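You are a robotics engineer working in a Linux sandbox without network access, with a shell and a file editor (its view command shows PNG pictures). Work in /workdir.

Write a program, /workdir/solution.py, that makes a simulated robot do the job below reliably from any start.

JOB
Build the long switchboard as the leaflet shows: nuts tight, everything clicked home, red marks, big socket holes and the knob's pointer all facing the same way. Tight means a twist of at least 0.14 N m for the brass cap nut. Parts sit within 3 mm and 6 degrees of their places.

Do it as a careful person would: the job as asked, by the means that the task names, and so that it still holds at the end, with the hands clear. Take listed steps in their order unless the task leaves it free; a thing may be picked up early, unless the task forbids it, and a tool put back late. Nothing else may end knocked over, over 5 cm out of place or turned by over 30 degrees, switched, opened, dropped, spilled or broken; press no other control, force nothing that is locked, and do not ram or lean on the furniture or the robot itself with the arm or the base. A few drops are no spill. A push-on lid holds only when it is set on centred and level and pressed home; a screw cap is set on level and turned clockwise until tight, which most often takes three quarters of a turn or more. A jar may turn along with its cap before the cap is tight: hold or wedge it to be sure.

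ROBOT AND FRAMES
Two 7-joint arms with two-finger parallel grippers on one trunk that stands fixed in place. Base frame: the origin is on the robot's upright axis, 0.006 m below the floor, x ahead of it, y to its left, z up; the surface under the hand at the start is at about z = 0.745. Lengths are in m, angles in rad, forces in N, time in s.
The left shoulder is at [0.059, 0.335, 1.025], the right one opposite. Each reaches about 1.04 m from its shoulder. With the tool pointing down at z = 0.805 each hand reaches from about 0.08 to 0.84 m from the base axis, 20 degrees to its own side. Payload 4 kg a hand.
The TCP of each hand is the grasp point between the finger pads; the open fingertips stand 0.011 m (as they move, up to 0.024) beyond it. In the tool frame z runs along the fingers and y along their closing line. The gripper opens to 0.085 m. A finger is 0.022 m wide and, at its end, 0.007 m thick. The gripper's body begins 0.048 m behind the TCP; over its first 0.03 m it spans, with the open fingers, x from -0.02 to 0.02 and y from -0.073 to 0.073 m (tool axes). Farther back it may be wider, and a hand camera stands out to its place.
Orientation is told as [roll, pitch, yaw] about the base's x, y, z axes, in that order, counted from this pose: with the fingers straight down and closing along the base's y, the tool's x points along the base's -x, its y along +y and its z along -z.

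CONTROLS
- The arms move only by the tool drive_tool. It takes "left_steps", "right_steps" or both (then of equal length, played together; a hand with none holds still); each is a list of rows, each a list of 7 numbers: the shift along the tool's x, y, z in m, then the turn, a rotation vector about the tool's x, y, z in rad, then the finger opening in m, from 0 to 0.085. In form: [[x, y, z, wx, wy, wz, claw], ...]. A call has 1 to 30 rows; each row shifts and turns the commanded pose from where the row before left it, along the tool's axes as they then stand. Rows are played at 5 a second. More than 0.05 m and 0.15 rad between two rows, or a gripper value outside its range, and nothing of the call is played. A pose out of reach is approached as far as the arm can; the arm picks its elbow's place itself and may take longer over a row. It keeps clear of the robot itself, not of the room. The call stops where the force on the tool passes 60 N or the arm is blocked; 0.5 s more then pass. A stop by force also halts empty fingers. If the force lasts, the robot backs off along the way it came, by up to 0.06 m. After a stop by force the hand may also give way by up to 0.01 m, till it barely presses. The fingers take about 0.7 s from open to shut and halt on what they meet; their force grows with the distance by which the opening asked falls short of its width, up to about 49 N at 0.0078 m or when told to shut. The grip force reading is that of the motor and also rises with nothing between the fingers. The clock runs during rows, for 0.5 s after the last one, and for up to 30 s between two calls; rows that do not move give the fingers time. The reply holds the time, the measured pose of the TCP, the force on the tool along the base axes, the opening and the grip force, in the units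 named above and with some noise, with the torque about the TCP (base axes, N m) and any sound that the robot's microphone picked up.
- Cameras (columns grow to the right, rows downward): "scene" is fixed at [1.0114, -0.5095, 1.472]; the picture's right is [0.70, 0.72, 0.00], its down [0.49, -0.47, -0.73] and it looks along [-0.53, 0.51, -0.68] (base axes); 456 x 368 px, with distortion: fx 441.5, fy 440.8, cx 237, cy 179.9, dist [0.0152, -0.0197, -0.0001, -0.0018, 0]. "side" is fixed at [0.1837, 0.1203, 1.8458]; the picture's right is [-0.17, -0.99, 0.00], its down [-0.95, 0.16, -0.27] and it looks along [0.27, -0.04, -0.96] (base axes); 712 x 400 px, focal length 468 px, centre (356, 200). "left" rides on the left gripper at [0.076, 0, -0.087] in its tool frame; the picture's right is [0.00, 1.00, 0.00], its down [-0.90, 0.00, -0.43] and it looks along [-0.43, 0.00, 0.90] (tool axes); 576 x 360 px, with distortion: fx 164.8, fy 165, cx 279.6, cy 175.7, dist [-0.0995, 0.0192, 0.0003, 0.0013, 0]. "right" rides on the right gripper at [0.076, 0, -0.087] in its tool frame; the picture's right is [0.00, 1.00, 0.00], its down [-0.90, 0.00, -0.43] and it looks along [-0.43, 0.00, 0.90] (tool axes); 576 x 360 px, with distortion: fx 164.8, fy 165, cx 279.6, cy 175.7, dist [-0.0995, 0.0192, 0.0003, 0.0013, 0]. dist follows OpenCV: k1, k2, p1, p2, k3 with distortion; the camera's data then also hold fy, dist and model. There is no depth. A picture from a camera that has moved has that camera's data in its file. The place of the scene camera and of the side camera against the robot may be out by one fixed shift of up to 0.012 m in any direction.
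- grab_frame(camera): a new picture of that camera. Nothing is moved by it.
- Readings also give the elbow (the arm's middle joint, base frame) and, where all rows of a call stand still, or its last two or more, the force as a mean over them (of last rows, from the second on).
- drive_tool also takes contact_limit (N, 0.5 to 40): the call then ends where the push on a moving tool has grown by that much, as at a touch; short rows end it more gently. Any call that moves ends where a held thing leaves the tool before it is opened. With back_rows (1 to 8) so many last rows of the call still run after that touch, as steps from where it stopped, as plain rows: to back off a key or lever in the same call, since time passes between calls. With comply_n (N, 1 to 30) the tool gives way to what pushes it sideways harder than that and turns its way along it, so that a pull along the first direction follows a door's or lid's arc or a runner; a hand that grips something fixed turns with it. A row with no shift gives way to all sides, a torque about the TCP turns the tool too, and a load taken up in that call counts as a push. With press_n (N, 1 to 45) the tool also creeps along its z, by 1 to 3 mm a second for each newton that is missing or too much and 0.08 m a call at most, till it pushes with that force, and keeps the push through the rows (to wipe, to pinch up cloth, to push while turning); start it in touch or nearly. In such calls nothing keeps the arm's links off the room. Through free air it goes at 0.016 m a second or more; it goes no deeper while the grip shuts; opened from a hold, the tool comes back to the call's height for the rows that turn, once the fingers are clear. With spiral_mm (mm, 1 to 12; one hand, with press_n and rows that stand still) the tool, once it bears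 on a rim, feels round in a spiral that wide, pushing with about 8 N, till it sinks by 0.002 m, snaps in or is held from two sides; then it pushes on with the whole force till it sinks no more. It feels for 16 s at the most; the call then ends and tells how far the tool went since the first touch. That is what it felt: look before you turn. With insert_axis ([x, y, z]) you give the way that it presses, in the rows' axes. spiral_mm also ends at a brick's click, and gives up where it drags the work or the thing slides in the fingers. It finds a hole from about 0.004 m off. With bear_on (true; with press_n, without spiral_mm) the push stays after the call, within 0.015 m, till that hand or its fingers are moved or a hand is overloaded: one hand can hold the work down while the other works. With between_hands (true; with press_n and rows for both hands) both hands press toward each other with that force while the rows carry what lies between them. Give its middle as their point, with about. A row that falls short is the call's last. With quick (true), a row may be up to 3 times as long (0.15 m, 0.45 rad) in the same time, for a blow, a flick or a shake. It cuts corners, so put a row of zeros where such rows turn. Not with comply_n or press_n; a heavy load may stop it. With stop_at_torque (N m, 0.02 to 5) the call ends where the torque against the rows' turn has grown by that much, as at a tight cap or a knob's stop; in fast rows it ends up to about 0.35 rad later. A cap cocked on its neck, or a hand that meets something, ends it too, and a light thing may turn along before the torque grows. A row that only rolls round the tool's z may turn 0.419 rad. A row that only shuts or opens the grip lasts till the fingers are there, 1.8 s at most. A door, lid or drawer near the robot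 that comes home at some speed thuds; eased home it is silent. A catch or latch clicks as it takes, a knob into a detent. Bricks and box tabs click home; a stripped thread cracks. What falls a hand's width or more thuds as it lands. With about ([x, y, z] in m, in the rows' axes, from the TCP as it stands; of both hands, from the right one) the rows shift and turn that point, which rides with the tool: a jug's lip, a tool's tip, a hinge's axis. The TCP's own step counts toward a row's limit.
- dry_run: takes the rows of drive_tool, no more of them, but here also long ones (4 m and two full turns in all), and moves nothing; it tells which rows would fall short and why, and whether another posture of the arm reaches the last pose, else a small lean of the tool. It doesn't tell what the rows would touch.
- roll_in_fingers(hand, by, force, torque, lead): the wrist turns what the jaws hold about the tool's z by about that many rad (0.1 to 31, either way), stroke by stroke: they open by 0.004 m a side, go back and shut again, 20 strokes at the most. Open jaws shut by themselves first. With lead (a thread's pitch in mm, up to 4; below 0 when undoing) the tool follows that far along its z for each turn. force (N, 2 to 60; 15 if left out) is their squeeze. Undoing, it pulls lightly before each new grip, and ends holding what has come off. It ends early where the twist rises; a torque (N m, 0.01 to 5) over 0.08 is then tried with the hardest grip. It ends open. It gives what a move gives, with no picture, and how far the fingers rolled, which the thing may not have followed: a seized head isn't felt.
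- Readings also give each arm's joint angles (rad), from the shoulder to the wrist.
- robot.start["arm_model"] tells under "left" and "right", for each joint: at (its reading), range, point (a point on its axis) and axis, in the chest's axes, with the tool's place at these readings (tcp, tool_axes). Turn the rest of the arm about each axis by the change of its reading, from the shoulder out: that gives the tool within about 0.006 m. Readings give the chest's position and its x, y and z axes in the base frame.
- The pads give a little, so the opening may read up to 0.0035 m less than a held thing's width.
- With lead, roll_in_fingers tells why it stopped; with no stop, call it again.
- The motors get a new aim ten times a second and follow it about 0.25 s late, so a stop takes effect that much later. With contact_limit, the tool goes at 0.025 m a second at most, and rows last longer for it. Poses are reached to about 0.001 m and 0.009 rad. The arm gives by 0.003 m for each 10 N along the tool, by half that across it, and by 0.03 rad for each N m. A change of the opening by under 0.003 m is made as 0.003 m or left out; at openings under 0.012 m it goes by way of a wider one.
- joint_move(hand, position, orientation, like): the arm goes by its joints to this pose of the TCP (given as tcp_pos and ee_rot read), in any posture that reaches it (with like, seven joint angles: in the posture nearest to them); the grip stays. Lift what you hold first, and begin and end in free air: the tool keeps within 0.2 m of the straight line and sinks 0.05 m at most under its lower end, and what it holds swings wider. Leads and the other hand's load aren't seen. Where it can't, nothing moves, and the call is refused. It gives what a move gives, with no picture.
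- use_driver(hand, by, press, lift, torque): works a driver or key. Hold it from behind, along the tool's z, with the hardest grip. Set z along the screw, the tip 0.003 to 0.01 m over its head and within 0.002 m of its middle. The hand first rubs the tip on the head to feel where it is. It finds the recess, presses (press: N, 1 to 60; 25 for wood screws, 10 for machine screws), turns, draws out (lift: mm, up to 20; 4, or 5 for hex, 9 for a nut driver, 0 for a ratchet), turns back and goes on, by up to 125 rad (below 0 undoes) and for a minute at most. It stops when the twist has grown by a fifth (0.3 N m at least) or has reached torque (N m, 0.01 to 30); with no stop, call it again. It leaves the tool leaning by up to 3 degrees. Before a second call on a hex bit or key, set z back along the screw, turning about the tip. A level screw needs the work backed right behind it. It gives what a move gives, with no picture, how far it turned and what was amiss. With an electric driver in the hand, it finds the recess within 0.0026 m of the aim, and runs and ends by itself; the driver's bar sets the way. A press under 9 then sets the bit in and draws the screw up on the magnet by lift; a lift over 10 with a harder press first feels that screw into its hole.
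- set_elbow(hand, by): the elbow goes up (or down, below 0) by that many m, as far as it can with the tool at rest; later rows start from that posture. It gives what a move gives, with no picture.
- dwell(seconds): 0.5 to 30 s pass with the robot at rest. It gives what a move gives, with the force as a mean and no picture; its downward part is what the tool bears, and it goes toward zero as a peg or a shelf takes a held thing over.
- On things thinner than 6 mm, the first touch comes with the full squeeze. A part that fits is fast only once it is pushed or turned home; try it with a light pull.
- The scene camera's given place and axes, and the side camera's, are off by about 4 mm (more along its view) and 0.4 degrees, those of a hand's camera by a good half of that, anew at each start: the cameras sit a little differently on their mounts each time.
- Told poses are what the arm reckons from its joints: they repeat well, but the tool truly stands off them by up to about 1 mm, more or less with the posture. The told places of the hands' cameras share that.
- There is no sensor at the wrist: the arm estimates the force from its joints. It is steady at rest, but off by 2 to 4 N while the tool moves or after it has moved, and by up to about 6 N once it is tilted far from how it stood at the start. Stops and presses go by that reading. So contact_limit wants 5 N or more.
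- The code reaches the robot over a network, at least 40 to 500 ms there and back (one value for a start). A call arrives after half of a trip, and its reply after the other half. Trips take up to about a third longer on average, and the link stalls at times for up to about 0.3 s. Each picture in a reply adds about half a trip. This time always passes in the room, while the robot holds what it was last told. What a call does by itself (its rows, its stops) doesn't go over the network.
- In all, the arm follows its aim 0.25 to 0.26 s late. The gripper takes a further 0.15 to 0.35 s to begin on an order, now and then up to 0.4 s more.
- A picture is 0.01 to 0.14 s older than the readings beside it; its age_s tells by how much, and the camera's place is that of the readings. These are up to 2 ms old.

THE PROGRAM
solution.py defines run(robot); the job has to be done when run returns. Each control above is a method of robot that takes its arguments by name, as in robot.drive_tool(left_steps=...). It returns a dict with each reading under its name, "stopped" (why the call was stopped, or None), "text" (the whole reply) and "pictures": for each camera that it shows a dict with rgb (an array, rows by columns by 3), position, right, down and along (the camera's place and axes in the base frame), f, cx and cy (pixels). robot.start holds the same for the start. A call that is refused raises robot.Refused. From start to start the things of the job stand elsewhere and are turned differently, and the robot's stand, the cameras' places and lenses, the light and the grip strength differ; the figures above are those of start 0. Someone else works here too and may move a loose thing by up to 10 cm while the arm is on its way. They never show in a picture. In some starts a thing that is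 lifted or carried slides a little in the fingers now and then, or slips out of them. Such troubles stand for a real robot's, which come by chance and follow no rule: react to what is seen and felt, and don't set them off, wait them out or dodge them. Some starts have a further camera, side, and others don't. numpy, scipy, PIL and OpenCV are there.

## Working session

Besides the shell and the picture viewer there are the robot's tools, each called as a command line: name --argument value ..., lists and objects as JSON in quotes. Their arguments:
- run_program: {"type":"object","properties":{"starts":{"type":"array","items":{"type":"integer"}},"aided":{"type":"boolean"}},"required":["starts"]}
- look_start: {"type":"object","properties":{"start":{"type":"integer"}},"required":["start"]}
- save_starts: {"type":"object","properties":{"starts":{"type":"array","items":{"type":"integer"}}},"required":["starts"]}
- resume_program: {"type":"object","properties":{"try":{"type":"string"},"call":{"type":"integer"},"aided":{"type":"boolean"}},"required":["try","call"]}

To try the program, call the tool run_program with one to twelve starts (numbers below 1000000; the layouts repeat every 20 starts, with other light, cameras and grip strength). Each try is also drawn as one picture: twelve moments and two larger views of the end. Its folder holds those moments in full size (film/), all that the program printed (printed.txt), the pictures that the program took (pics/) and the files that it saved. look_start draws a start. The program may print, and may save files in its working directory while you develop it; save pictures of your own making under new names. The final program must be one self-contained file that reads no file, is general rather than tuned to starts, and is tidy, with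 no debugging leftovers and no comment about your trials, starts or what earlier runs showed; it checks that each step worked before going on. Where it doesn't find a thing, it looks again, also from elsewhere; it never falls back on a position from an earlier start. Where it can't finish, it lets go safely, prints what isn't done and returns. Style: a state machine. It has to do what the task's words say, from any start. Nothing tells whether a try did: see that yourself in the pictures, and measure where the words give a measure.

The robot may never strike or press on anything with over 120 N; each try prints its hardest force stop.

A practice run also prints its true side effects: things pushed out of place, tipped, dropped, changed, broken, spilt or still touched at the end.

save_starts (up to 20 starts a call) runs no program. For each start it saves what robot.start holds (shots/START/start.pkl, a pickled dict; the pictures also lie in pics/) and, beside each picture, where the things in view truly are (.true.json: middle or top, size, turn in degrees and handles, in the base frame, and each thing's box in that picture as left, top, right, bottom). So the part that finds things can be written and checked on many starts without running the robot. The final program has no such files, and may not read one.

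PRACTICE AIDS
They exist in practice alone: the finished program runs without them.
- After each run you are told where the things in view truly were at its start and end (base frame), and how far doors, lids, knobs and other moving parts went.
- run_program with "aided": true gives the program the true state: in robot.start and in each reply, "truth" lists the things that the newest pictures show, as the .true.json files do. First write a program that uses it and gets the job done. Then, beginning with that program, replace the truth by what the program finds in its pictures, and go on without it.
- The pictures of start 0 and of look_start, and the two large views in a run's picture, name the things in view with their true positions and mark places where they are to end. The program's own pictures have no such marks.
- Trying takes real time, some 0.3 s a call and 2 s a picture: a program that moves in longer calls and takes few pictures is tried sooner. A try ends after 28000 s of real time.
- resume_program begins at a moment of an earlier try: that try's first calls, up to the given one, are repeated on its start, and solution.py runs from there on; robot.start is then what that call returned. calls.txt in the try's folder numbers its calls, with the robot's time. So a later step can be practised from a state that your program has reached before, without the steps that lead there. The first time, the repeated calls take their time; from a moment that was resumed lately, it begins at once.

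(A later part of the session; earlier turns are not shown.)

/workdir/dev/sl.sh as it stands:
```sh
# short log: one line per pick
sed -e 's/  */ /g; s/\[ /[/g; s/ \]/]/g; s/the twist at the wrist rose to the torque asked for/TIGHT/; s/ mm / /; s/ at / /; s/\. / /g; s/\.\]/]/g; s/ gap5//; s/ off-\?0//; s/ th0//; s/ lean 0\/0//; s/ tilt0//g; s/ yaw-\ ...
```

```bash
cd /workdir && cat src/05_hand_shape.py src/10_camera.py src/15_edges.py src/30_board.py
```

```text
# ---------------------------------------------------------------------------
# The shape of a hand, in the tool frame
# ---------------------------------------------------------------------------

WIDE_OPEN = 0.085
TOOL_DOWN = np.diag([-1.0, 1.0, -1.0])
CAMERA_ON_TOOL = np.array([0.076, 0.0, -0.087])

# Palm, body, rear block, camera, camera housing and wrist: (x from, x to, half width in y, z from, z to) in mm
HAND_BLOCKS = [(-20, 20, 30, -46, -80), (-37, 37, 37, -88, -170), (-57, -35, 18, -77, -125), (63, 98, 14, -76, -120),
               (35, 85, 45, -120, -165), (-50, 50, 50, -170, -330)]


def fingertip(opening):
    """How far the fingertips stand beyond the TCP; they swing forward as they close."""
    return float(np.sqrt(0.0571 ** 2 - (opening / 2 - 0.005) ** 2) - 0.0322)


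def finger_sections(opening):
    """One finger as a chain of cross-sections: (half width in x, inner y, outer y, z) in mm."""
    half, tip = opening / 2 / MM, fingertip(opening) / MM
    return [(7, half, half + 7, tip), (11, half, half + 7, tip - 4),
            (11, half, half + 12, tip - 7), (11, half, half + 12, tip - 38),
            (19, half, half + 32, tip - 45), (20, 0, 73, -80)]


def section_corners(half_x, inner, outer, z):
    return np.array([[-half_x, inner, z], [half_x, inner, z], [half_x, outer, z], [-half_x, outer, z]]) * MM


def hand_pieces(opening):
    """The corners of the convex pieces of the hand that its own camera can see."""
    rings = [section_corners(*section) for section in finger_sections(opening)]
    finger = [np.vstack(pair) for pair in zip(rings, rings[1:])]
    palm = np.vstack([section_corners(18, -18, 18, -46), section_corners(26, -45, 45, -80)])
    return finger + [piece * [1, -1, 1] for piece in finger] + [palm]


def mantle(first, second, pitch):
    """Points all over the solid between two rectangular cross-sections."""
    sides = np.maximum(*(np.abs(corners[2] - corners[0]) for corners in (first, second)))
    sides[2] = abs(second[0, 2] - first[0, 2])
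    shares = np.stack(np.meshgrid(*(np.linspace(0, 1, int(side / pitch) + 2) for side in sides)), -1).reshape(-1, 3)
    shares = shares[(shares % 1 == 0).any(1)]
    low, high = (first[i] + shares[:, 2:] * (second[i] - first[i]) for i in (0, 2))
    return low + shares * (high - low)


@lru_cache(64)
def hand_clouds(width, opening):
    """Points on the pads and on the rest of the hand, as it closes from an opening to a width."""
    sweep = (opening - width) / 2 / MM
    rings = [section_corners(x, inner, outer + sweep * (inner > 0), z) for x, inner, outer, z in finger_sections(width)]
    pads = np.vstack([mantle(*pair, 4 * MM) for pair in zip(rings[:3], rings[1:])])
    rest = np.vstack([mantle(*pair, 12 * MM) for pair in zip(rings[3:], rings[4:])]
                     + [mantle(*(section_corners((right - left) / 2, 0, y, z) for z in zs), (14 + (zs[0] < -150) * 12) * MM)
                        + X * (left + right) / 2 * MM for left, right, y, *zs in HAND_BLOCKS])
    return [np.vstack([half, half * [1, -1, 1]]) for half in (pads, rest)]


# ---------------------------------------------------------------------------
# Cameras
# ---------------------------------------------------------------------------

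def told_camera_pose(picture):
    u, _, vt = np.linalg.svd(np.column_stack([picture[k] for k in ("right", "down", "along")]))
    return Pose(picture["position"], u @ vt)


def sample(image, pixels):
    """Bilinear look-up of an image at pixels of shape (a, b, 2)."""
    return cv2.remap(image, np.ascontiguousarray(pixels, np.float32), None, cv2.INTER_LINEAR,
                     borderMode=cv2.BORDER_REPLICATE)


def hull(pixels):
    return cv2.convexHull(np.rint(pixels).astype(np.int32))


class Camera:
    """A hand camera: its lens, where it is said to sit on the tool, and where it is found to sit."""

    def __init__(self, picture, tool):
        self.focal = np.array([picture["f"], picture.get("fy", picture["f"])], np.float32)
        self.centre = np.array([picture["cx"], picture["cy"]], np.float32) - 0.5
        self.dist = [float(k) for k in picture.get("dist", np.zeros(5))]
        self.shape = picture["rgb"].shape[:2]
        self.told_mount = tool.inverse @ told_camera_pose(picture)
        self.mount = self.told_mount
        self.grey = np.full(3, 100, np.float32)

    def pixels(self, points):
        """Pixels of points that are given in the camera's own frame."""
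        k1, k2, p1, p2, k3 = self.dist
        depth = np.maximum(points[..., 2], 0.01)
        x, y = np.clip(points[..., 0] / depth, -4, 4), np.clip(points[..., 1] / depth, -4, 4)
        r2 = x * x + y * y
        common = 1 + r2 * (k1 + r2 * (k2 + r2 * k3)) + 2 * p1 * y + 2 * p2 * x
        return np.stack([(x * common + p2 * r2) * self.focal[0] + self.centre[0],
                         (y * common + p1 * r2) * self.focal[1] + self.centre[1]], -1)

    def tones(self, rgb):
        """Lightness, yellowness and redness of each pixel, as logarithms against the grey kit board."""
        red, green, blue = np.moveaxis(np.log((rgb + np.float32(8)) / (self.grey + 8)), -1, 0)
        return green, (red + green) / 2 - blue - 0.04, red - green

    def rays(self, pixels):
        """Unit rays through pixels, in the camera's own frame."""
        seen = ((np.asarray(pixels, float) - self.centre) / self.focal).reshape(-1, 1, 2)
        flat = cv2.undistortPointsIter(seen, np.eye(3), np.array(self.dist), None, None,
                                       (cv2.TERM_CRITERIA_COUNT, 20, 0))[:, 0]
        return unit(np.column_stack([flat, np.ones(len(flat))]))

    @cached_property
    def ray_grid(self):
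        """The rays through every second pixel."""
        pixels = np.dstack(np.meshgrid(*(np.arange(0.5, n, 2) for n in self.shape[::-1])))
        return self.rays(pixels).reshape(*pixels.shape[:2], 3)


class View:
    """One picture of a hand camera, with the tool's pose and opening when it was taken."""

    def __init__(self, camera, picture, opening):
        self.camera = camera
        self.rgb = np.ascontiguousarray(picture["rgb"])
        self.tool = told_camera_pose(picture) @ camera.told_mount.inverse
        self.opening = opening
        self.evidence = None

    @property
    def eye(self):
        return self.tool @ self.camera.mount

    def project(self, points):
        return self.camera.pixels(self.eye.inverse(points))

    def on_plane(self, pixels, plane):
        """Where the rays through pixels meet the x-y plane of a frame, in that frame."""
        eye = plane.inverse @ self.eye
        rays = self.camera.rays(pixels) @ eye.R.T
        return eye.p - rays * eye.p[2] / np.minimum(rays[:, 2:], -0.02)

    def unmasked(self, margin):
        """1 where the picture shows the room and not the hand itself."""
        mask = np.zeros(self.camera.shape, np.uint8)
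        mask[2:-2, 2:-2] = 1
        for piece in hand_pieces(self.opening):
            piece = ((piece[:, None] + piece) / 2).reshape(-1, 3)
            corners = self.camera.pixels(self.camera.mount.inverse(piece))
            cv2.fillConvexPoly(mask, hull(corners), 0)
        return cv2.erode(mask, np.ones((2 * margin + 1,) * 2, np.uint8))

    @cached_property
    def clear(self):
        return self.unmasked(6)

    def shows(self, pixels):
        """Which of these pixels (n, 2) lie in the picture and off the hand."""
        return sample(self.clear, np.reshape(pixels, (-1, 1, 2)))[:, 0] > 0


# ---------------------------------------------------------------------------
# Fitting known outlines to pictures
# ---------------------------------------------------------------------------

BLUE = np.array([-0.6, -0.1, 0.9], np.float32)
ORANGE = np.array([0.9, 0.1, -0.5], np.float32)
BRIGHT = np.array([0.15, 0.45, 0.4], np.float32)


@dataclass
class Outline:
    """Points along the edges of a flat face, across which one colour mix falls off."""
    points: np.ndarray
    outward: np.ndarray
    facing: np.ndarray
    wall: np.ndarray

    def __add__(self, other):
        return Outline(*(np.concatenate([a, b]) for a, b in zip(vars(self).values(), vars(other).values())))

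    def where(self, keep):
        return Outline(*(a[keep] for a in vars(self).values()))


def level_outline(points, outward, wall, hole):
    """Outline of an upward face (mm); wall is how far the face's side drops at the edge."""
    count = len(points)
    return Outline(np.array(points) * MM, np.array(outward) * (-1.0 if hole else 1.0),
                   np.tile(Z, (count, 1)), np.full(count, wall * MM))


def rectangle_outline(centre, size, wall=0.0, hole=False, corner=1.5, pitch=2.0):
    points, outward = [], []
    for out, along, across, length in ((X, Y, *size), (Y, X, *size[::-1])):
        end = length / 2 - corner
        for t in np.linspace(-end, end, int(2 * end / pitch) + 2):
            for side in (out, -out):
                points.append(centre + side * across / 2 + along * t)
                outward.append(side)
    return level_outline(points, outward, wall, hole)


def ring(count):
    angles = np.arange(count) * 2 * np.pi / count
    return np.column_stack([np.cos(angles), np.sin(angles), np.zeros(count)])


def circle_outline(centre, diameter, wall=0.0, hole=False):
    outward = ring(max(12, int(2 * diameter)))
    return level_outline(centre + outward * diameter / 2, outward, wall, hole)


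@dataclass
class Sight:
    """An outline in one view; place maps the unknowns to its (maybe scaled) pose in the camera's frame."""
    view: View
    outline: Outline
    colour: np.ndarray
    place: callable
    contrast: float = 6.0

    def match(self, unknowns, reach):
        """Model points, the pixels where their edge is found, the edge normals, and how many were sought."""
        pose, outline, camera = self.place(unknowns), self.outline, self.view.camera
        points, outward, facing = pose(outline.points), outline.outward @ pose.R.T, outline.facing @ pose.R.T
        pixels = camera.pixels(points)
        along = unit(camera.pixels(points + np.cross(facing, outward) * 1e-4) - pixels)
        normal = along[:, ::-1] * [1, -1]
        normal *= np.sign(np.sum(normal * (camera.pixels(points + outward * 1e-4) - pixels), 1))[:, None]
        wall = np.sum(normal * (camera.pixels(points - facing * outline.wall[:, None]) - pixels), 1)
        blurred_with_wall = (wall > 0.5) & (wall < 2.5) & (reach < 3)
        keep = (self.view.shows(pixels) & (np.sum(unit(points) * facing, 1) < -0.35)
                & (unit(points)[:, 2] > 0.55) & ~blurred_with_wall)
        pixels, normal = pixels[keep], normal[keep]
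        if not keep.any():
            return outline.points[keep], pixels, normal, 0
        steps = np.arange(-reach - 1, reach + 1.01, 0.5)
        profile = sample(self.view.rgb, pixels[:, None] + normal[:, None] * steps[:, None]) @ self.colour
        fall = (profile[:, :-3] - profile[:, 3:]) / 1.5
        middle = (steps[:-3] + steps[3:]) / 2
        best = np.argmax(fall[:, 1:-1] / (1 + 0.5 * (middle[1:-1] / reach) ** 2), 1) + 1
        before, peak, after = (fall[np.arange(len(best)), best + i] for i in (-1, 0, 1))
        offset = middle[best] + 0.25 * (after - before) / np.maximum(2 * peak - before - after, 1e-6)
        found = (peak > self.contrast) & (peak >= before) & (peak >= after)
        return (outline.points[keep][found], (pixels + normal * offset[:, None])[found], normal[found],
                int(keep.sum()))


@dataclass
class Fit:
    unknowns: np.ndarray
    matched: int
    share: float
    error: float


def fit_outlines(sights, spread, reaches=(4, 4, 2, 1.5, 1.5)):
    """Robust least squares of the edge distances; spread is the prior deviation of each unknown."""
    spread = np.array(spread, float)
    scaled = np.zeros(len(spread))
    for reach in reaches:
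        matches = [sight.match(scaled * spread, reach) for sight in sights]

        def distances(values):
            return np.concatenate([
                np.sum((sight.view.camera.pixels(sight.place(values * spread)(points)) - found) * normal, 1)
                for sight, (points, found, normal, _) in zip(sights, matches)])

        miss = distances(scaled)
        slope = np.column_stack([(distances(scaled + 0.01 * e) - miss) / 0.01 for e in np.eye(len(spread))])
        step = np.zeros(len(spread))
        for width in reach * np.array([1, 0.5, 0.3, 0.2]):
            weighted = slope.T / (1 + ((miss + slope @ step) / width) ** 2) / 0.5 ** 2
            step = -np.linalg.solve(weighted @ slope + np.eye(len(spread)), weighted @ miss + scaled)
        scaled += step
    miss = np.abs(miss + slope @ step)
    close = miss[miss < 0.6]
    return Fit(scaled * spread, len(close), len(close) / max(1, sum(m[3] for m in matches)),
               float(np.sqrt(np.mean(close ** 2))) if len(close) else np.inf)


# ---------------------------------------------------------------------------
# The plate and the box: x runs to the robot's right, y away from it; sizes in mm before scaling
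# ---------------------------------------------------------------------------

PLATE_SIZE = (354, 76.6)
PLATE_THICKNESS = 3
STUD_X = 163
SLOTS = [("holder", -135), ("lamp", -112.5), ("switch", -90), ("switch", -67.5), ("socket", -33.75),
         ("switch", 0), ("switch", 22.5), ("socket", 56.25), ("switch", 90), ("fan", 123.75)]
CUTOUT_SIZE = dict(holder=(16.4, 32.4), lamp=(15, 21.8), switch=(12, 34.5), socket=(31.6, 34.6), fan=(36.5, 29.7))

PLATE_RIM = rectangle_outline(np.zeros(3), PLATE_SIZE, PLATE_THICKNESS, corner=8, pitch=4)
CUTOUTS = [rectangle_outline(X * x, CUTOUT_SIZE[kind], PLATE_THICKNESS, True, pitch=3) for kind, x in SLOTS]
STUD_HOLES = [circle_outline(X * STUD_X * side, 5.1, PLATE_THICKNESS, True) for side in (-1, 1)]
PLATE_EDGES = sum(CUTOUTS + STUD_HOLES, PLATE_RIM)

BOX_EDGES = rectangle_outline(np.zeros(3), (351, 73.6), 46, pitch=4) + rectangle_outline(
    np.zeros(3), (314.6, 58), 30, True, pitch=4)

# How far a pose may be off before it is fitted to pictures: shifts in m, then turns in rad
SIDEWAYS = [0.003, 0.003, 1e-6, 1e-6, 1e-6, 0.01]
SLIGHTLY = [0.003] * 3 + [1e-6, 1e-6, 0.01]
ANYHOW = [0.004] * 3 + [0.004, 0.004, 0.03]
WIDELY = [0.012] * 3 + [0.012, 0.012, 0.09]


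def scaled(pose, scale):
    """A pose that also scales what it places."""
    return Pose(pose.p, pose.R * scale)


def spot_plate(view, plane):
    """A rough pose of the plate from its blue patch, or None where it cannot lie in this plane."""
    rgb = view.rgb.astype(np.float32)
    blue = (rgb[..., 2] > 1.7 * rgb[..., 0] + 8) & (rgb[..., 2] > 1.3 * rgb[..., 1]) & (view.clear > 0)
    patches = cv2.findContours(cv2.morphologyEx(blue.astype(np.uint8), cv2.MORPH_CLOSE, np.ones((3, 3))),
                               cv2.RETR_EXTERNAL, cv2.CHAIN_APPROX_NONE)[0]
    for patch in sorted(patches, key=cv2.contourArea, reverse=True)[:4]:
        points = view.on_plane(patch[:, 0], plane)[:, :2].astype(np.float32)
        corners = cv2.boxPoints(cv2.minAreaRect(points))
        short, long = sorted(np.diff(corners[:3], axis=0), key=np.linalg.norm)
        if np.allclose(np.linalg.norm([long, short], axis=1) / MM / PLATE_SIZE, 1, atol=0.17):
            along = unit([*long, 0]) * np.sign(long[0])
            return plane @ Pose([*corners.mean(0), 0], np.column_stack([along, np.cross(Z, along), Z]))
    return None


def seeing(views, pose, outline, share=0.2):
    return [view for view in views if view.shows(view.project(pose(outline.points))).mean() > share]


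def calibrate(views, plate, scale, outline, reaches):
    """Fit the plate's pose, the kit's scale and the cameras' seats on the hands to many views."""
    cameras = list(dict.fromkeys(view.camera for view in views))

    def place(view):
        first = 7 + 6 * cameras.index(view.camera)
        return lambda x: ((view.tool @ view.camera.mount.nudged(x[first:first + 6])).inverse
                          @ scaled(plate.nudged(x), scale + x[6]))

    sights = [Sight(view, outline, BLUE, place(view)) for view in seeing(views, plate, outline)]
    fit = fit_outlines(sights, [0.01] * 3 + [0.001, 0.001, 0.02, 0.03] + ([0.003] * 3 + [0.005] * 3) * len(cameras),
                       reaches)
    for camera, step in zip(cameras, fit.unknowns[7:].reshape(-1, 6)):
        camera.mount = camera.mount.nudged(step)
    for view in views:
        vars(view).pop("clear", None)
    return plate.nudged(fit.unknowns), scale + fit.unknowns[6], fit


def refit(views, pose, scale, edges, spread, reaches=(4, 3, 2, 1.5)):
    """A pose fitted anew to pairs of an outline and its colour, with the fit's quality."""
    def place(view):
        to_camera = view.eye.inverse
        return lambda x: to_camera @ scaled(pose.nudged(x), scale)

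    fit = fit_outlines([Sight(view, outline, colour, place(view)) for view in views for outline, colour in edges],
                       spread, reaches)
    return pose.nudged(fit.unknowns), fit


def likeliest_plate(views, guesses, scale):
    """The best fit of the plate's rim that any of these guesses leads to, also when it is slid along."""
    fits = [refit(views, guess @ Pose(X * slide * MM), scale, [(PLATE_RIM, BLUE)], WIDELY, (10, 8, 6, 3, 2))
            for guess in guesses if guess for slide in (0, -15, 15, -30, 30)]
    return max(fits, key=lambda fit: fit[1].matched)[0]
```

```bash
cd /workdir && cat dev/harness.py dev/off.py dev/mk.sh dev/ed.py; cat dev/k3.py; ls runs | tail -30; cat runs/029*/log.txt
```

```text
# ======================= dev harness =======================
import pickle as _pk, time as _tm, os as _os, traceback as _tb, json as _js, zlib as _zl
np.set_printoptions(precision=1,suppress=True,linewidth=250)
def log(*a): print(*a,file=open('log.txt','a'))
def six(P): return np.r_[P.p*1e3,np.degrees(turn_vector(P.R))]
def _ev(**k): _pk.dump(k,open('events.pkl','ab'))
def _pp(P): return None if P is None else (P.p,P.R)
def _part(p): return (p.kind,_pp(p.pose),p.score)
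_NAMES={'clip-in socket':'socket','clip-in switch':'switch','brass cap nut':'nut','fan speed module':'fan','fuse carrier':'carrier','fuse holder':'holder','pilot lamp module':'lamp','fan speed knob':'knob','long cover plate':'plate'}
import sys as _sy, random as _rn
_CFG=_js.load(open('/workdir/dev/cfg.json')); _drops=[]
def _fault(s,kw):
    f=_sy._getframe(); names=[]
    while f: names.append(f.f_code.co_name); f=f.f_back
    if 'carry' not in names: return False
    b=s.b; key=b.arm.name+'_steps'; rows=kw[key]
    if len(rows)<4 or _drops.count(b.job)>=1 or _rn.random()>=_CFG['drop'].get(b.job.kind,_CFG['drop'].get('any',0)): return False
    _drops.append(b.job); k=_rn.randrange(1,len(rows)); u=_rn.random(); kw[key]=rows[:k-1]+[[x*u for x in rows[k-1][:6]]+[0.0]]+[[0.0]*6+[min(b.arm.width+0.008,.085)]]*4+[[0.0]*7]*2
    return True
class _Spy:
    def __init__(s,robot): s.r=robot; s.n=0; s.start=robot.start; s.Refused=robot.Refused; s.truth=None; s.t=0; s.b=None; s.z=None
    def __getattr__(s,name):
        def f(**kw):
            s.n+=1
            drop=name=='drive_tool' and _fault(s,kw)
            try:
                r=getattr(s.r,name)(**kw)
                if drop: r['stopped']='the held thing left the tool (injected)'
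            except s.Refused as e: log('   REFUSED',name,e); raise
            if name=='grab_frame': s.truth=r.get('truth'); s.pic=r['pictures'][kw['camera']]; return r
            if name=='dry_run':
                if 'fall short' in r['text']: log('   dry',r['text'][:260])
                return r
            s.t=r.get('time_s',s.t)
            for h in HANDS:
                rows=kw.get(h+'_steps')
                if rows or kw.get('hand')==h:
                    if s.z: s.h.append('%s%.1f'%('s'*('spiral_mm' in kw),(r[h+'_tcp_pos'][2]-s.z)*1e3))
                    o={k:v for k,v in kw.items() if 'steps' not in k and v and k not in('hand','insert_axis')}
                    print(s.n,s.t,name[:5],h[0],len(rows or []),o or '',np.array(r[h+'_tcp_pos'])*1e3,np.degrees(r[h+'_ee_rot']),'w',r[h+'_grip_width'],'F',r[h+'_ft_force'],'q',r[h+'_joint angles'],'room %.2f'%s.b.rig.arms[HANDS.index(h)].room(np.array(r[h+'_elbow'])),r.get('heard') or '',(r['stopped'] or '')[:150],file=open('calls.log','a'))
            if r.get('heard'): log('   heard',r['heard'],kw.get('press_n'))
            if name=='roll_in_fingers': log('   roll %.0f'%r.get('fingers rolled',0),(r['stopped'] or '')[:170])
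            return r
        return f
_look=Arm.look
def _look2(a):
    v=_look(a); s=a.rig.robot; s.tool=v.tool
    _ev(e='view',n=s.n,hand=a.name,pic={k:x for k,x in s.pic.items() if k!='rgb'},opening=v.opening,mount=_pp(a.camera.mount),truth=s.truth); return v
Arm.look=_look2
_touch=touch
def touch(*a,**k):
    h=_touch(*a,**k); log('   touch %.1f'%(h*1e3)); return h
_si=slide_in
def slide_in(a,tool,*r):
    log('   hold',_vs(Part(_S.b.plan.part.shape,_S.tool@_S.b.hold))); _S.z=tool.p[2]; _S.h=[]
    try: _si(a,tool,*r)
    finally: log('   in',*_S.h); _S.z=None
def _vs(part):
    T=[t for t in _S.truth or [] if t['name'] in _NAMES]
    if not T: return ''
    c=part.shape.corners; c=part.pose((c.min(0)+c.max(0))/2); t=min(T,key=lambda t:np.linalg.norm(t['centre']-c))
    yaw=np.degrees(wrapped(np.arctan2(part.pose.R[1,0],part.pose.R[0,0])-np.radians(t['yaw'])))
    return '<%s%s yaw%.0f tilt%d>'%('' if _NAMES[t['name']]==part.kind else 'IS '+t['name'],(c-t['centre'])*1e3,yaw,t['tilt'])
def _desc(pl,b):
    g=pl.grasp; h=[h for h in pl.part.shape.handles if h.width==g.width][0]; o=g.tool.R.T@(g.tool.p-h.centre)*1e3+[0,0,fingertip(g.width)*1e3]
    return '%s t%.0f sc%.0f %s %s c%.0f w%.0f gap%.0f off%.0f d%.0f th%.0f lean %.0f/%.0f%s'%(b.local(pl.part.centre).round(),pl.part.pose.tilt,pl.part.score,pl.arm.name[0],'FIT' if pl.fits else 'set',pl.cost,g.width*1e3,(g.opening-g.width)*500,o[0],o[2],180-g.tool.tilt,180-pl.pick.tilt,180-pl.place.tilt,'' if pl.fits else ' -> %s t%.0f'%(b.local(pl.goal.p)[:2].round(),pl.goal.tilt))
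def _snap(b,state):
    d=dict(e='state',state=state.name,n=_S.n,t=_S.t,plate=_pp(b.plate),scale=b.scale,mounts=[_pp(a.camera.mount) for a in b.rig.arms],greys=[a.camera.grey for a in b.rig.arms],
           openings=[a.opening for a in b.rig.arms],jobs=[vars(j).copy() for j in b.jobs],hold=_pp(b.hold),surveys=b.surveys)
    if b.stock: d.update(box=_pp(b.bench.box),finds=[[_part(p) for p in f.values()] for f in b.stock.finds],fitted=[_part(p) for p in b.stock.fitted])
    if b.plan: g=b.plan.grasp; d['plan']=(b.rig.arms.index(b.arm),_part(b.plan.part),(_pp(g.tool),g.width,g.opening,g.cost),_pp(b.plan.goal),b.plan.fits,b.plan.cost)
    if b.surveys and not _os.path.exists('maps.npz'): np.savez_compressed('maps.npz',h=b.bench.height,s=b.bench.surface,c=b.stock.cables)
    _ev(**d)
def events(run):
    out=[]
    with open(f'/workdir/runs/{run}/events.pkl','rb') as f:
        while f.peek(1): out.append(_pk.load(f))
    return out
def restore(b,run,d):
    b.plate=Pose(*d['plate']); b.scale=d['scale']; b.jobs=[Job(**{k:v for k,v in j.items() if k in Job.__dataclass_fields__}) for j in d['jobs']]; b.surveys=d['surveys']; b.hold=d['hold'] and Pose(*d['hold'])
    for a,m,g,o in zip(b.rig.arms,d['mounts'],d['greys'],d['openings']): a.camera.mount=Pose(*m); a.camera.grey=g; a.opening=o
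    if 'box' not in d: return
    b.bench=Bench(Pose(*d['box']),b.scale); b.rig.table=b.bench.box; b.stock=st=Stock(b.bench,[j.kind for j in leaflet()[1:]])
    if b.surveys: m=np.load(f'/workdir/runs/{run}/maps.npz'); b.bench.height,b.bench.surface,st.cables=m['h'],m['s'],m['c']
    if not b.jobs or b.job.kind!='plate': b.bench.mount_plate()
    mk=lambda p: Part(st.shapes[p[0]],Pose(*p[1]),p[2])
    st.finds=[{p[0]:mk(p) for p in f} for f in d['finds']]; st.fitted=[mk(p) for p in d['fitted']]
    if 'plan' in d:
        i,p,g,goal,fits,c=d['plan']; part=([q for f in st.finds for q in f.values() if q.kind==p[0] and np.allclose(q.pose.p,p[1][0])]+[mk(p)])[0]
        b.plan=Plan(b.rig.arms[i],part,Grasp(Pose(*g[0]),*g[1:]),Pose(*goal),bool(fits),c)
def run(robot):
    global _S
    _S=_Spy(robot); state=State.FIND_KIT; sn=int(_os.getcwd().split('start')[-1])
    try:
        if robot.start['time_s']>0:
            src=_js.load(open('/workdir/dev/resume.json'))[str(sn)]
            _S.start=_pk.load(open(f'/workdir/runs/{src}/start.pkl','rb')); b=Builder(_S); b.rig.call('dwell',seconds=0.5)
            d=min([e for e in events(src) if e['e']=='state'],key=lambda e:abs(e['t']-robot.start['time_s'])); restore(b,src,d); state=State[d['state']]
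            b.job.setbacks=0
            for a in b.rig.arms: a.aim=a.pose
        else: b=Builder(_S)
        _rn.seed(sn); b.jobs=[j for j in b.jobs if j.kind not in _CFG.get('skip',[])]; _S.b=b; _pk.dump(_S.start,open('start.pkl','wb'))
        while state is not State.DONE and not _os.path.exists('/tmp/stop_all') and not _os.path.exists('stop') and not (b.jobs and b.job.kind==_CFG.get('until')):
            _snap(b,state); was=state; job=b.jobs and b.job; n=_S.n; f=getattr(b,state.name.lower())
            def wrap():
                try: return f()
                except Setback as e: log('  !!',was.name,'@%d'%n,str(e)[:200]); raise
            setattr(b,was.name.lower(),wrap); state=b.step(state); delattr(b,was.name.lower())
            if was is State.LOCATE: log('@%d %.0fs'%(n,_S.t),job,*((_desc(b.plan,b.bench),_vs(b.plan.part)) if state is State.PICK else ['!! not found']))
            elif was in(State.SURVEY,State.CALIBRATE,State.FINISH): log('@%d %.0fs'%(n,_S.t),was.name,'k%.3f'%b.scale,'missing',b.stock and b.stock.missing,'cpu %.0f'%_tm.process_time(),'MB',__import__('resource').getrusage(0).ru_maxrss>>10,[str(j) for j in b.failed] or '')
        _snap(b,state)
    except Exception: log(_tb.format_exc())
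"""Offline access to a run: B(run, call) -> Builder at the last state change at or before that call; V(run,b,call) -> View."""
import os,sys,pickle,time
os.environ['OPENBLAS_NUM_THREADS']='1'
import glob
open('/tmp/solh_%d.py'%os.getpid(),'w').write(''.join(open(f).read() for f in sorted(glob.glob('/workdir/src/*.py'))+['/workdir/dev/harness.py']))
sys.dont_write_bytecode=True; sys.path[:0]=['/tmp','/workdir/dev']
S=__import__('solh_%d'%os.getpid()); os.remove(S.__file__)
globals().update({k:v for k,v in vars(S).items() if not k.startswith('__')})
from show import sheet,up
from functools import lru_cache
events=lru_cache(4)(events); desc=S._desc
def B(run,n):
    class R0: start=pickle.load(open(f'/workdir/runs/{run}/start.pkl','rb'))
    b=Builder(R0); restore(b,run,[e for e in events(run) if e['e']=='state' and e['n']<=n][-1]); return b
def V(run,b,n0,count=1):
    out=[]
    E=[e for e in events(run) if e['e']=='view']; F=sorted(glob.glob(f"/workdir/runs/{run}/pics/*.png"),key=lambda f:int(os.path.basename(f).split('_')[0]))[-len(E):]
    for e,f in [(e,f) for e,f in zip(E,F) if e['n']>n0][:count]:
        v=View(b.rig.arms[HANDS.index(e['hand'])].camera,dict(e['pic'],rgb=cv2.imread(f)[...,::-1]),e['opening']); v.truth=e['truth']; v.n=e['n']; out.append(v)
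    return out
def draw(crop,part,z=2,cut=24,text=''):
    im=up(np.clip(crop.rgb*1.25,0,255).astype(np.uint8),z).copy()
    if part is not None:
        sm=part.shape.fine; p=np.float32(crop.eye.inverse(part.centre))[None]; R=np.float32(crop.eye.R.T@part.pose.R)[None]
        line=np.argmax(SIGHT_LINES@(-R[0].T@unit(p[0]))); u,v=crop.pixels(p,R,sm.edge_points)
        for a,b,w in zip(u[0],v[0],sm.lengths[line]):
            if w>0: im[min(int((b+.5)*z),len(im)-1),min(int((a+.5)*z),len(im)-1)]=(0,255,0)
        u,v=crop.pixels(p,R,np.float32(np.array([[0,0,0],[0,.012,0]])-part.shape.centre).T)
        cv2.circle(im,(int((u[0,1]+.5)*z),int((v[0,1]+.5)*z)),1,(0,120,255),-1)
    im=im[cut*z:-cut*z,cut*z:-cut*z].copy()
    for i,t in enumerate(text.split('|')): cv2.putText(im,t,(2,11+12*i),0,0.38,(255,255,0),1)
    return im
def picks(b,part):
    te=b.terrain(part)
    for h in part.shape.handles:
        for a in b.rig.arms:
            o=[(180-T.tilt,180-g[0].tool.tilt,float(a.strain(T)),min(x.cost+te.crowding(part.pose@x.tool,x) for x in g)) for R,_ in h.approaches(0) for g in [h.grasps(R)] for T in [part.pose@g[0].tool] if T.tilt>124]
            o=sorted(x for x in o if np.isfinite(x).all())
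            if o: print(' w%.0f'%(h.width*1e3),a.name[0],' '.join('%.0f/%.0f:%.0f+%.0f'%x for x in sorted(o,key=lambda x:x[2]+x[3])[:5]))
cat /workdir/src/*.py /workdir/dev/harness.py > /workdir/solution.py; rm -f /tmp/stop_all; python -m pyflakes /workdir/solution.py 2>/dev/null | head; python -c "import ast;ast.parse(open('/workdir/solution.py').read())"
def rep(f,*pairs):
    f=__import__('glob').glob(f'/workdir/src/{f}*')[0] if '/' not in f else '/workdir/'+f
    s=open(f).read()
    for a,b in zip(pairs[::2],pairs[1::2]):
        if isinstance(a,tuple):
            assert s.count(a[0])==1,(f,a[0],s.count(a[0])); i=s.index(a[0]); j=len(s) if a[1] is None else s.index(a[1],i+1); s=s[:i]+b+s[j:]
        else:
            assert s.count(a)==1,(f,a,s.count(a)); s=s.replace(a,b)
    open(f,'w').write(s)
from off import *
import re as _re
for pre in sys.argv[1:]:
  for d in sorted(glob.glob(f'/workdir/runs/{pre}_start*')):
    run=os.path.basename(d); E=events(run)
    st=[e for e in E if e['e']=='state' and e['jobs'] and e['jobs'][0]['kind']=='knob']
    ins=[e for e in st if e['state']=='INSERT']
    if not ins: continue
    i=ins[-1]; Vs=[e for e in E if e['e']=='view' and e['truth']]
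    def T(e,name): return ([t for t in e['truth'] if t['name']==name]+[None])[0]
    v0=[e for e in Vs if e['n']<=i['n']][-1]; after=[e for e in Vs if e['n']>i['n'] and T(e,'fan speed knob') and T(e,'long cover plate') and T(e,'fan speed module')]
    b=B(run,i['n']); tool=told_camera_pose(v0['pic'])@b.arm.camera.told_mount.inverse
    yw=lambda P: np.degrees(np.arctan2(P.R[1,0],P.R[0,0]))
    if not after or not T(v0,'fan speed knob'): print(run,'?'); continue
    a=after[-1]; py=T(a,'long cover plate')['yaw']
    L=[l for l in os.popen(f'sh sl.sh {run}').read().split('\n') if 'knob' in l and 'FIT' in l][-1]
    print(run[4:].replace('start',pre+'/'),b.arm.name[0],'hold %.1f plate %.1f fan %.1f FINAL %.1f'%(T(v0,'fan speed knob')['yaw']-yw(tool@b.hold),yw(b.plate)-py,T(a,'fan speed module')['yaw']-py,T(a,'fan speed knob')['yaw']-py),' '.join(_re.findall(r' th\d+',L)),L[L.index('|in'):])
025_start45
025_start47
025_start48
025_start49
025_start50
025_start53
025_start54
025_start55
025_start57
025_start59
026_start0
026_start10
026_start14
026_start17
026_start4
026_start5
027_start0
027_start10
027_start17
027_start4
027_start5
028_start1
028_start11
028_start12
028_start2
028_start3
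028_start6
028_start8
028_start9
029_start3
before [('plate', array([496.,  53., 801.]), -88.0), (' knob', array([500., -65., 815.]), -94.0)] T [0.09, -0.04, -0.03] F [-0.6 -0.2 -0.9] yaw 91.9
grip [('plate', array([497.,  53., 801.]), -88.0), (' knob', array([501., -65., 815.]), -94.0)] T [-0.07, 0.04, 0.03] F [-1.6  0.6  1.1] yaw 91.9
turn None [('plate', array([497.,  53., 801.]), -88.0), (' knob', array([501., -65., 815.]), -91.0)] T [0.09, 0.14, 0.0] F [-0.3 -0.6 -1.2] yaw 94.3
turn None [('plate', array([497.,  53., 801.]), -88.0), (' knob', array([501., -65., 815.]), -89.0)] T [-0.01, 0.1, -0.01] F [-0.1  0.4 -0.7] yaw 96.8
turn None [('plate', array([497.,  53., 801.]), -88.0), (' knob', array([501., -65., 815.]), -87.0)] T [0.14, 0.02, -0.01] F [-0.1 -0.2 -0.5] yaw 98.9
turn None [('plate', array([497.,  53., 801.]), -88.0), (' knob', array([501., -65., 815.]), -85.0)] T [0.19, 0.03, -0.02] F [-0.3 -1.   0. ] yaw 101.2
open [('plate', array([497.,  53., 801.]), -88.0), (' knob', array([501., -65., 815.]), -85.0)] T [0.2, 0.03, 0.0] F [-0.1 -1.   0.1] yaw 101.2
up [('plate', array([497.,  53., 801.]), -88.0), (' knob', array([501., -65., 815.]), -85.0)] T [0.29, -0.1, -0.06] F [-0.9 -0.6  0.1] yaw 101.2
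```

```bash
cd /workdir && cat src/55_grasps.py; cat dev/sl.sh dev/tr.sh; cat dev/cfg.json
```

```text
# ---------------------------------------------------------------------------
# Choosing grasps and ways
# ---------------------------------------------------------------------------

MOST_LEAN, PITCH_STEP = 56, 7.5
SKEWS = (0, -12, 12, -24, 24)
HOVER = 0.025
PAD_SPOTS = np.array(list(product((0, -6, 6), (-3, 0, 2, 3.7, 6, 8.5))))
FINGER_GAPS = ((5 * MM, 0.0), (2.5 * MM, 3.0))

# How near the hand may come to things: (pads or rest of the hand, mm beside, mm above, cost of coming nearer)
MARGINS = [(0, 0, 0.5, np.inf), (1, 3, 1, np.inf), (0, 1, 1.5, 4), (0, 2, 2.2, 2), (0, 4, 2.8, 1), (1, 10, 7, 3)]

# For fitting a part: how far the tool may be pitched against it, and from how high (mm) it may slide into its seat
FITTING = dict(plate=(31, 6), nut=(0, 0), knob=(23, 1), carrier=(23, 2), **dict.fromkeys(CUTOUT_SIZE, (23, 6.5)))

# How many degrees short of standing upright, and of lying on its side, a part may be let go and still settle there
SETTLING = dict(switch=(6, 30), lamp=(8, 32), holder=(10, 30), socket=(22, 32), fan=(25, 25), knob=(30, 15),
                nut=(22, 15), carrier=(3, 15))


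def backed_off(tool, by=HOVER):
    return tool.shifted(-by * tool.R[:, 2])


def equivalent_seats(seat, kind):
    return [seat @ Pose(R=spin(Z, degrees)) for degrees in range(0, 360, SYMMETRY.get(kind, 360))]


@dataclass
class Grasp:
    """The tool's pose in a part's frame, the width held, and the opening before and after."""
    tool: Pose
    width: float
    opening: float
    cost: float


class Handle:
    """Two opposite faces of a part."""

    def __init__(self, shape, solids, axis, for_fitting):
        skin = np.vstack([solid.skin(1.0) for solid in solids])
        faces = [skin[(skin[:, 3:6] @ way > 0.999) & (skin[:, :3] @ way > np.max(skin[:, :3] @ way) - 0.5)]
                 for way in (axis, -axis)]
        first, second = (face[:, :3].mean(0) * shape.size for face in faces)
        self.axis, self.for_fitting = axis, for_fitting
        self.centre, self.width = (first + second) / 2, float((first - second) @ axis)
        self.faces = [((face[:, :3] * shape.size - self.centre) / MM, face[:, 7]) for face in faces]
        around = shape.cloud - self.centre
        beyond = (np.abs(around @ axis) - self.width / 2) / MM
        self.in_the_way = around[(beyond > 0.4) & (beyond < 25)][::3] / MM
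        self.lopsided = 12 * (np.linalg.norm(self.centre - shape.centre) > 25 * MM)

    @lru_cache(None)
    def approaches(self, skew):
        """The tool's axes for every way to close on these faces, each with its holding costs."""
        ahead = X if self.axis[2] else -Z
        axes = [spin(self.axis, degrees) @ axes_along(ahead, side * self.axis) @ spin(X, skew)
                for degrees in np.arange(0, 360, PITCH_STEP) for side in (1, -1)]
        return [(R, costs) for R in axes for costs in [self.holding_costs(R)] if costs.min() < np.inf]

    def holding_costs(self, R):
        """How poor the hold is with the fingertips at each of PAD_SPOTS."""
        offset, depth = PAD_SPOTS.T[..., None]
        hold = 1
        for points, areas in self.faces:
            x, _, z = (points @ R).T
            inside_pad = 5 - np.hypot(np.maximum(np.abs(x - offset) - 6, 0), np.maximum(z - depth + 5, 0))
            hold = np.minimum(hold, ramp(inside_pad, 0, 4) @ areas / min(0.6 * areas.sum(), 60))
        x, _, z = (self.in_the_way @ R).T
        possible = (hold > 0.15) & ~np.any((np.abs(x - offset) < 12.5) & (z < depth + 1), 1)
        costs = -7 * np.log(np.maximum(hold, 0.1)) + np.abs(PAD_SPOTS - [0, 3.7]) @ [0.12, 0.1] + self.lopsided
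        return np.where(possible, costs, np.inf)

    def grazing_costs(self, R, ups, floors):
        """How near the hand comes to level ground, for each of PAD_SPOTS and each way up of the part."""
        up = ups @ R
        tools = (ups @ self.centre - floors - up[:, 2] * fingertip(self.width)) / MM + PAD_SPOTS @ up[:, ::2].T
        lows = [tools + np.min(cloud @ up.T, 0) / MM for cloud in hand_clouds(self.width, self.width)]
        return sum(np.where(lows[piece] < above, penalty, 0) for piece, _, above, penalty in MARGINS)

    def grasps(self, R):
        """The grasps with these tool axes; where they meet the faces askew, the fingers open wider."""
        skew = abs(R[:, 2] @ self.axis)
        return [Grasp(Pose(self.centre + R @ [offset, 0, depth] * MM - R[:, 2] * fingertip(self.width), R),
                      self.width, min(self.width + 2 * gap + 0.04 * round(skew, 2), WIDE_OPEN), cost + extra + 30 * skew)
                for (offset, depth), cost in zip(PAD_SPOTS, self.holding_costs(R)) if cost < np.inf
                for gap, extra in FINGER_GAPS]


class Terrain:
    """The heights of everything that a hand must keep clear of."""

    def __init__(self, bench, height):
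        self.bench = bench
        self.widened = {beside: cv2.dilate(height, round_window(2 * beside + 1)) for _, beside, _, _ in MARGINS}

    def headroom(self, points, beside):
        """By how many mm all these points lie above whatever is within so many mm beside them."""
        points = self.bench.local(points)
        return float(np.min(points[..., 2] - self.widened[beside][cells_under(points)]))

    def crowding(self, tool, grasp, margins=MARGINS):
        """The cost of the hand's nearness to things in a grasp and on its way in."""
        clouds, cost = [tool(cloud) for cloud in hand_clouds(grasp.width, grasp.opening)], 0
        for back, (piece, beside, above, penalty) in product((0, HOVER / 2), margins):
            if self.headroom(clouds[piece] - back * tool.R[:, 2], beside) < above:
                cost += penalty / (2 if back else 1)
                if cost == np.inf:
                    break
        return cost

    def lift_needed(self, tool, cloud):
        """How far a pose must be raised for these points of the hand and its load to travel safely."""
        return max(0.0, (16 - self.headroom(tool(cloud), 10)) * MM)

    def route(self, arm, goal, cloud):
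        """Stops that lead up, across at the lowest safe height, and down to a goal."""
        level = [Pose([*pose.p[:2], max(arm.aim.p[2], goal.p[2])], pose.R) for pose in (arm.aim, goal)]
        lift = max(self.lift_needed(pose, cloud) for pose in arm.path(level[0], level, 0.015, 0.15))
        return [arm.within_reach(pose.shifted(Z * lift)) for pose in level] + [goal]

    def free_spots(self):
        """Places on the bare board with room to set a part down, each with a cost for its tightness."""
        room = cv2.distanceTransform(np.uint8(self.widened[0] == BOARD_TOP), cv2.DIST_L2, 5)
        spots = np.array([(x, y, BOARD_TOP) for x in range(-360, 361, 60) for y in (-155, -125, -95)])
        return [(self.bench.world(spot), 3 * ramp(free, 60, 30)) for spot, free in zip(spots, room[cells_under(spots)]) if free > 30]


@dataclass
class Plan:
    """One pick and place: straight into the part's seat, or to a spot where it can be taken better."""
    arm: Arm
    part: Part
    grasp: Grasp
    goal: Pose
    fits: bool
    cost: float

    @property
    def pick(self):
        return self.part.pose @ self.grasp.tool

    @property
    def place(self):
        return self.goal @ self.grasp.tool


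class Planner:
    """Finds the cheapest next move of a part toward its seat; fee is the cost of setting it down on the way."""

    def __init__(self, arms, terrain, part, seat, fee):
        self.arms, self.terrain, self.part, self.fee = arms, terrain, part, fee
        self.seats = equivalent_seats(seat, part.kind)
        self.most_pitch, self.slide = FITTING[part.kind]

    def best(self):
        plan = self.search(self.sketches([], [0]), None)
        if self.part.kind in RESTS and (plan is None or plan.cost > self.fee):
            spots = self.terrain.free_spots()
            plan = self.search(self.sketches(spots, [0]), plan) or self.search(self.sketches(spots, SKEWS), None)
        return plan

    def fitting_cost(self, handle, R):
        pitch = degrees_between(R[:, 2], -Z)
        square = handle.for_fitting and abs(R[:, 2] @ handle.axis) < 0.01
        return (pitch / 12) ** 2 if square and pitch < self.most_pitch + 0.1 else np.inf

    def releases(self):
        """Attitudes to let go in: upright, nearly so, on its side, nearly so, and as it lies now."""
        shape, up = self.part.shape, self.part.pose.R[2]
        hinges = [handle.axis for handle in shape.handles if handle.for_fitting] if shape.kind in ROUND else [Y]
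        hinge = min(hinges, key=lambda axis: abs(up @ axis))
        hinge = hinge if np.cross(up, Z) @ hinge > 0 else -hinge
        lying, (to_stand, to_lie) = RESTS[shape.kind][1], SETTLING[shape.kind]
        tilts = [0, to_stand] * int(up[2] < 0.85) + [lying, lying + to_lie] * int(up[2] < -0.2)
        as_it_lies = self.terrain.bench.box.R.T @ self.part.pose.R if tilts else np.eye(3)
        return np.array([spin(hinge, tilt) for tilt in tilts] + [as_it_lies])

    def stopovers(self, releases, spots):
        shape = self.part.shape
        for release, degrees, (spot, _) in product(releases, range(0, 360, 30), spots):
            R = self.terrain.bench.box.R @ spin(Z, degrees) @ release
            yield Pose(spot - R @ shape.centre * [1, 1, 0] - Z * np.min(shape.corners @ R[2]), R)

    def sketches(self, spots, skews):
        """Ways to hold the part and places to take it, with a rough cost of all the moves that it then needs."""
        releases = self.releases() if spots else np.zeros((0, 3, 3))
        goals = self.seats + list(self.stopovers(releases, spots))
        poses, ups = stacked([self.part.pose] + goals), releases[:, 2]
        floors, holds, tables = np.min(self.part.shape.corners @ ups.T, 0), [], []
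        for handle, skew in product(self.part.shape.handles, skews):
            for R, holding in handle.approaches(skew):
                fitting = self.fitting_cost(handle, R)
                if spots or fitting < np.inf:
                    tools = poses @ Pose(handle.centre - R[:, 2] * 0.017, R)
                    leaning = np.where(-tools.R[:, 2, 2] < np.cos(np.radians(MOST_LEAN)), np.inf, 0)
                    grazing = handle.grazing_costs(R, ups, floors)
                    holds += [(arm, handle, R) for arm in self.arms]
                    tables += [(np.float32(arm.strain(tools) + leaning), [fitting], holding, grazing) for arm in self.arms]
        strains, fitting, holding, grazing = map(np.array, zip(*tables))
        picking, seating, passing = np.split(strains, [1, 1 + len(self.seats)], 1)
        seating += fitting
        if spots:
            passing += self.outlook(passing.reshape(len(holds), len(ups), -1, len(spots)), seating.min(1),
                                    holding, grazing, [tightness for _, tightness in spots]).ravel()
        upright = self.part.pose.tilt < 35 or self.part.kind not in RESTS
        costs = picking + np.hstack([seating + (0 if upright else np.inf), passing])
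        return sorted([(costs[row, column], *holds[row], goals[column], column < len(self.seats))
                       for row in np.flatnonzero(costs.min(1) < np.inf) for column in np.argsort(costs[row])[:40].tolist()],
                      key=lambda sketch: sketch[0])

    def outlook(self, strains, seating, holding, grazing, tightness):
        """The cost of stopping over in each attitude, turn and spot, with the up to three moves that follow."""
        nearly = np.arange(grazing.shape[2]) % 2
        carrying = holding + seating[:, None]
        for _ in range(3):
            onward = np.min(strains + np.min(grazing + carrying[..., None], 1)[..., None, None], 0)
            costs = onward[np.arange(len(nearly)) - nearly] + 2 * nearly[:, None, None] + tightness + self.fee
            placing = np.min(strains + costs, (2, 3))
            carrying = np.minimum(carrying, holding + np.min(grazing + placing[:, None], 2))
        return costs

    def search(self, sketches, best):
        """The cheapest plan once the hold and the room for the hand are counted in."""
        bound, known = best.cost if best else np.inf, {}
        for rough_cost, arm, handle, R, goal, fits in sketches:
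            if rough_cost >= bound:
                break
            key = (handle, R.tobytes())
            if key not in known:
                known[key] = [(grasp.cost + self.terrain.crowding(self.part.pose @ grasp.tool, grasp), grasp)
                              for grasp in handle.grasps(R) if rough_cost + grasp.cost < bound]
            for cost, grasp in known[key]:
                if rough_cost + cost < bound:
                    place = (goal @ grasp.tool).shifted(Z * self.slide * MM * fits)
                    cost += rough_cost + self.terrain.crowding(place, grasp, MARGINS[:2] if fits else MARGINS)
                    if cost < bound:
                        best, bound = Plan(arm, self.part, grasp, goal, fits, cost), cost - 0.3
        return best


# short log: one line per pick
sed -e 's/  */ /g; s/\[ /[/g; s/ \]/]/g; s/the twist at the wrist rose to the torque asked for/TIGHT/; s/ mm / /; s/ at / /; s/\. / /g; s/\.\]/]/g; s/ gap5//; s/ off-\?0//; s/ th0//; s/ lean 0\/0//; s/ tilt0//g; s/ yaw-\?0>/>/g; s/feel short/fs/; s/heard //; s/ t0//g; s/stopped in row [0-9]* ([a-z]* hand): //; s/it sank and bears again.*/sank/; s/; the commanded pose is now the measured one//; s/ \[\]//; s/\[(.fingers rolled., \([0-9]*\)[^]]*\]/\1/; s/ after <[^>]*>//; s/ before//; s/driv/spiral/' /workdir/runs/$1/log.txt | tr '\n' '|' | sed 's/|@/\n@/g; s/| /|/g'; echo
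# troubles of a run: sh dev/tr.sh 020 [width]
for d in /workdir/runs/$1_start*; do r=$(basename $d); echo "== $r picks $(grep -c ' FIT \| set c' $d/log.txt) snaps $(grep -o 'snap .*' $d/log.txt | sort | uniq -c | tr -s ' \n' ' ' | sed 's/ snap /x/g')"; sh /workdir/dev/sl.sh $r | grep '!!\|IS \|Trace\|thud\|dry\|missing [1-9] ' | sed 's/|hold <[^>]*>//; s/|touch [-0-9.]*//g; s/|roll [0-9]* *//g; s/the fingers //g; s/the arm was //g; s/ (upper arm on something outside)//g; s/|snap [0-9]*//' | cut -c1-${2:-230}; done
{"drop":{}}
```

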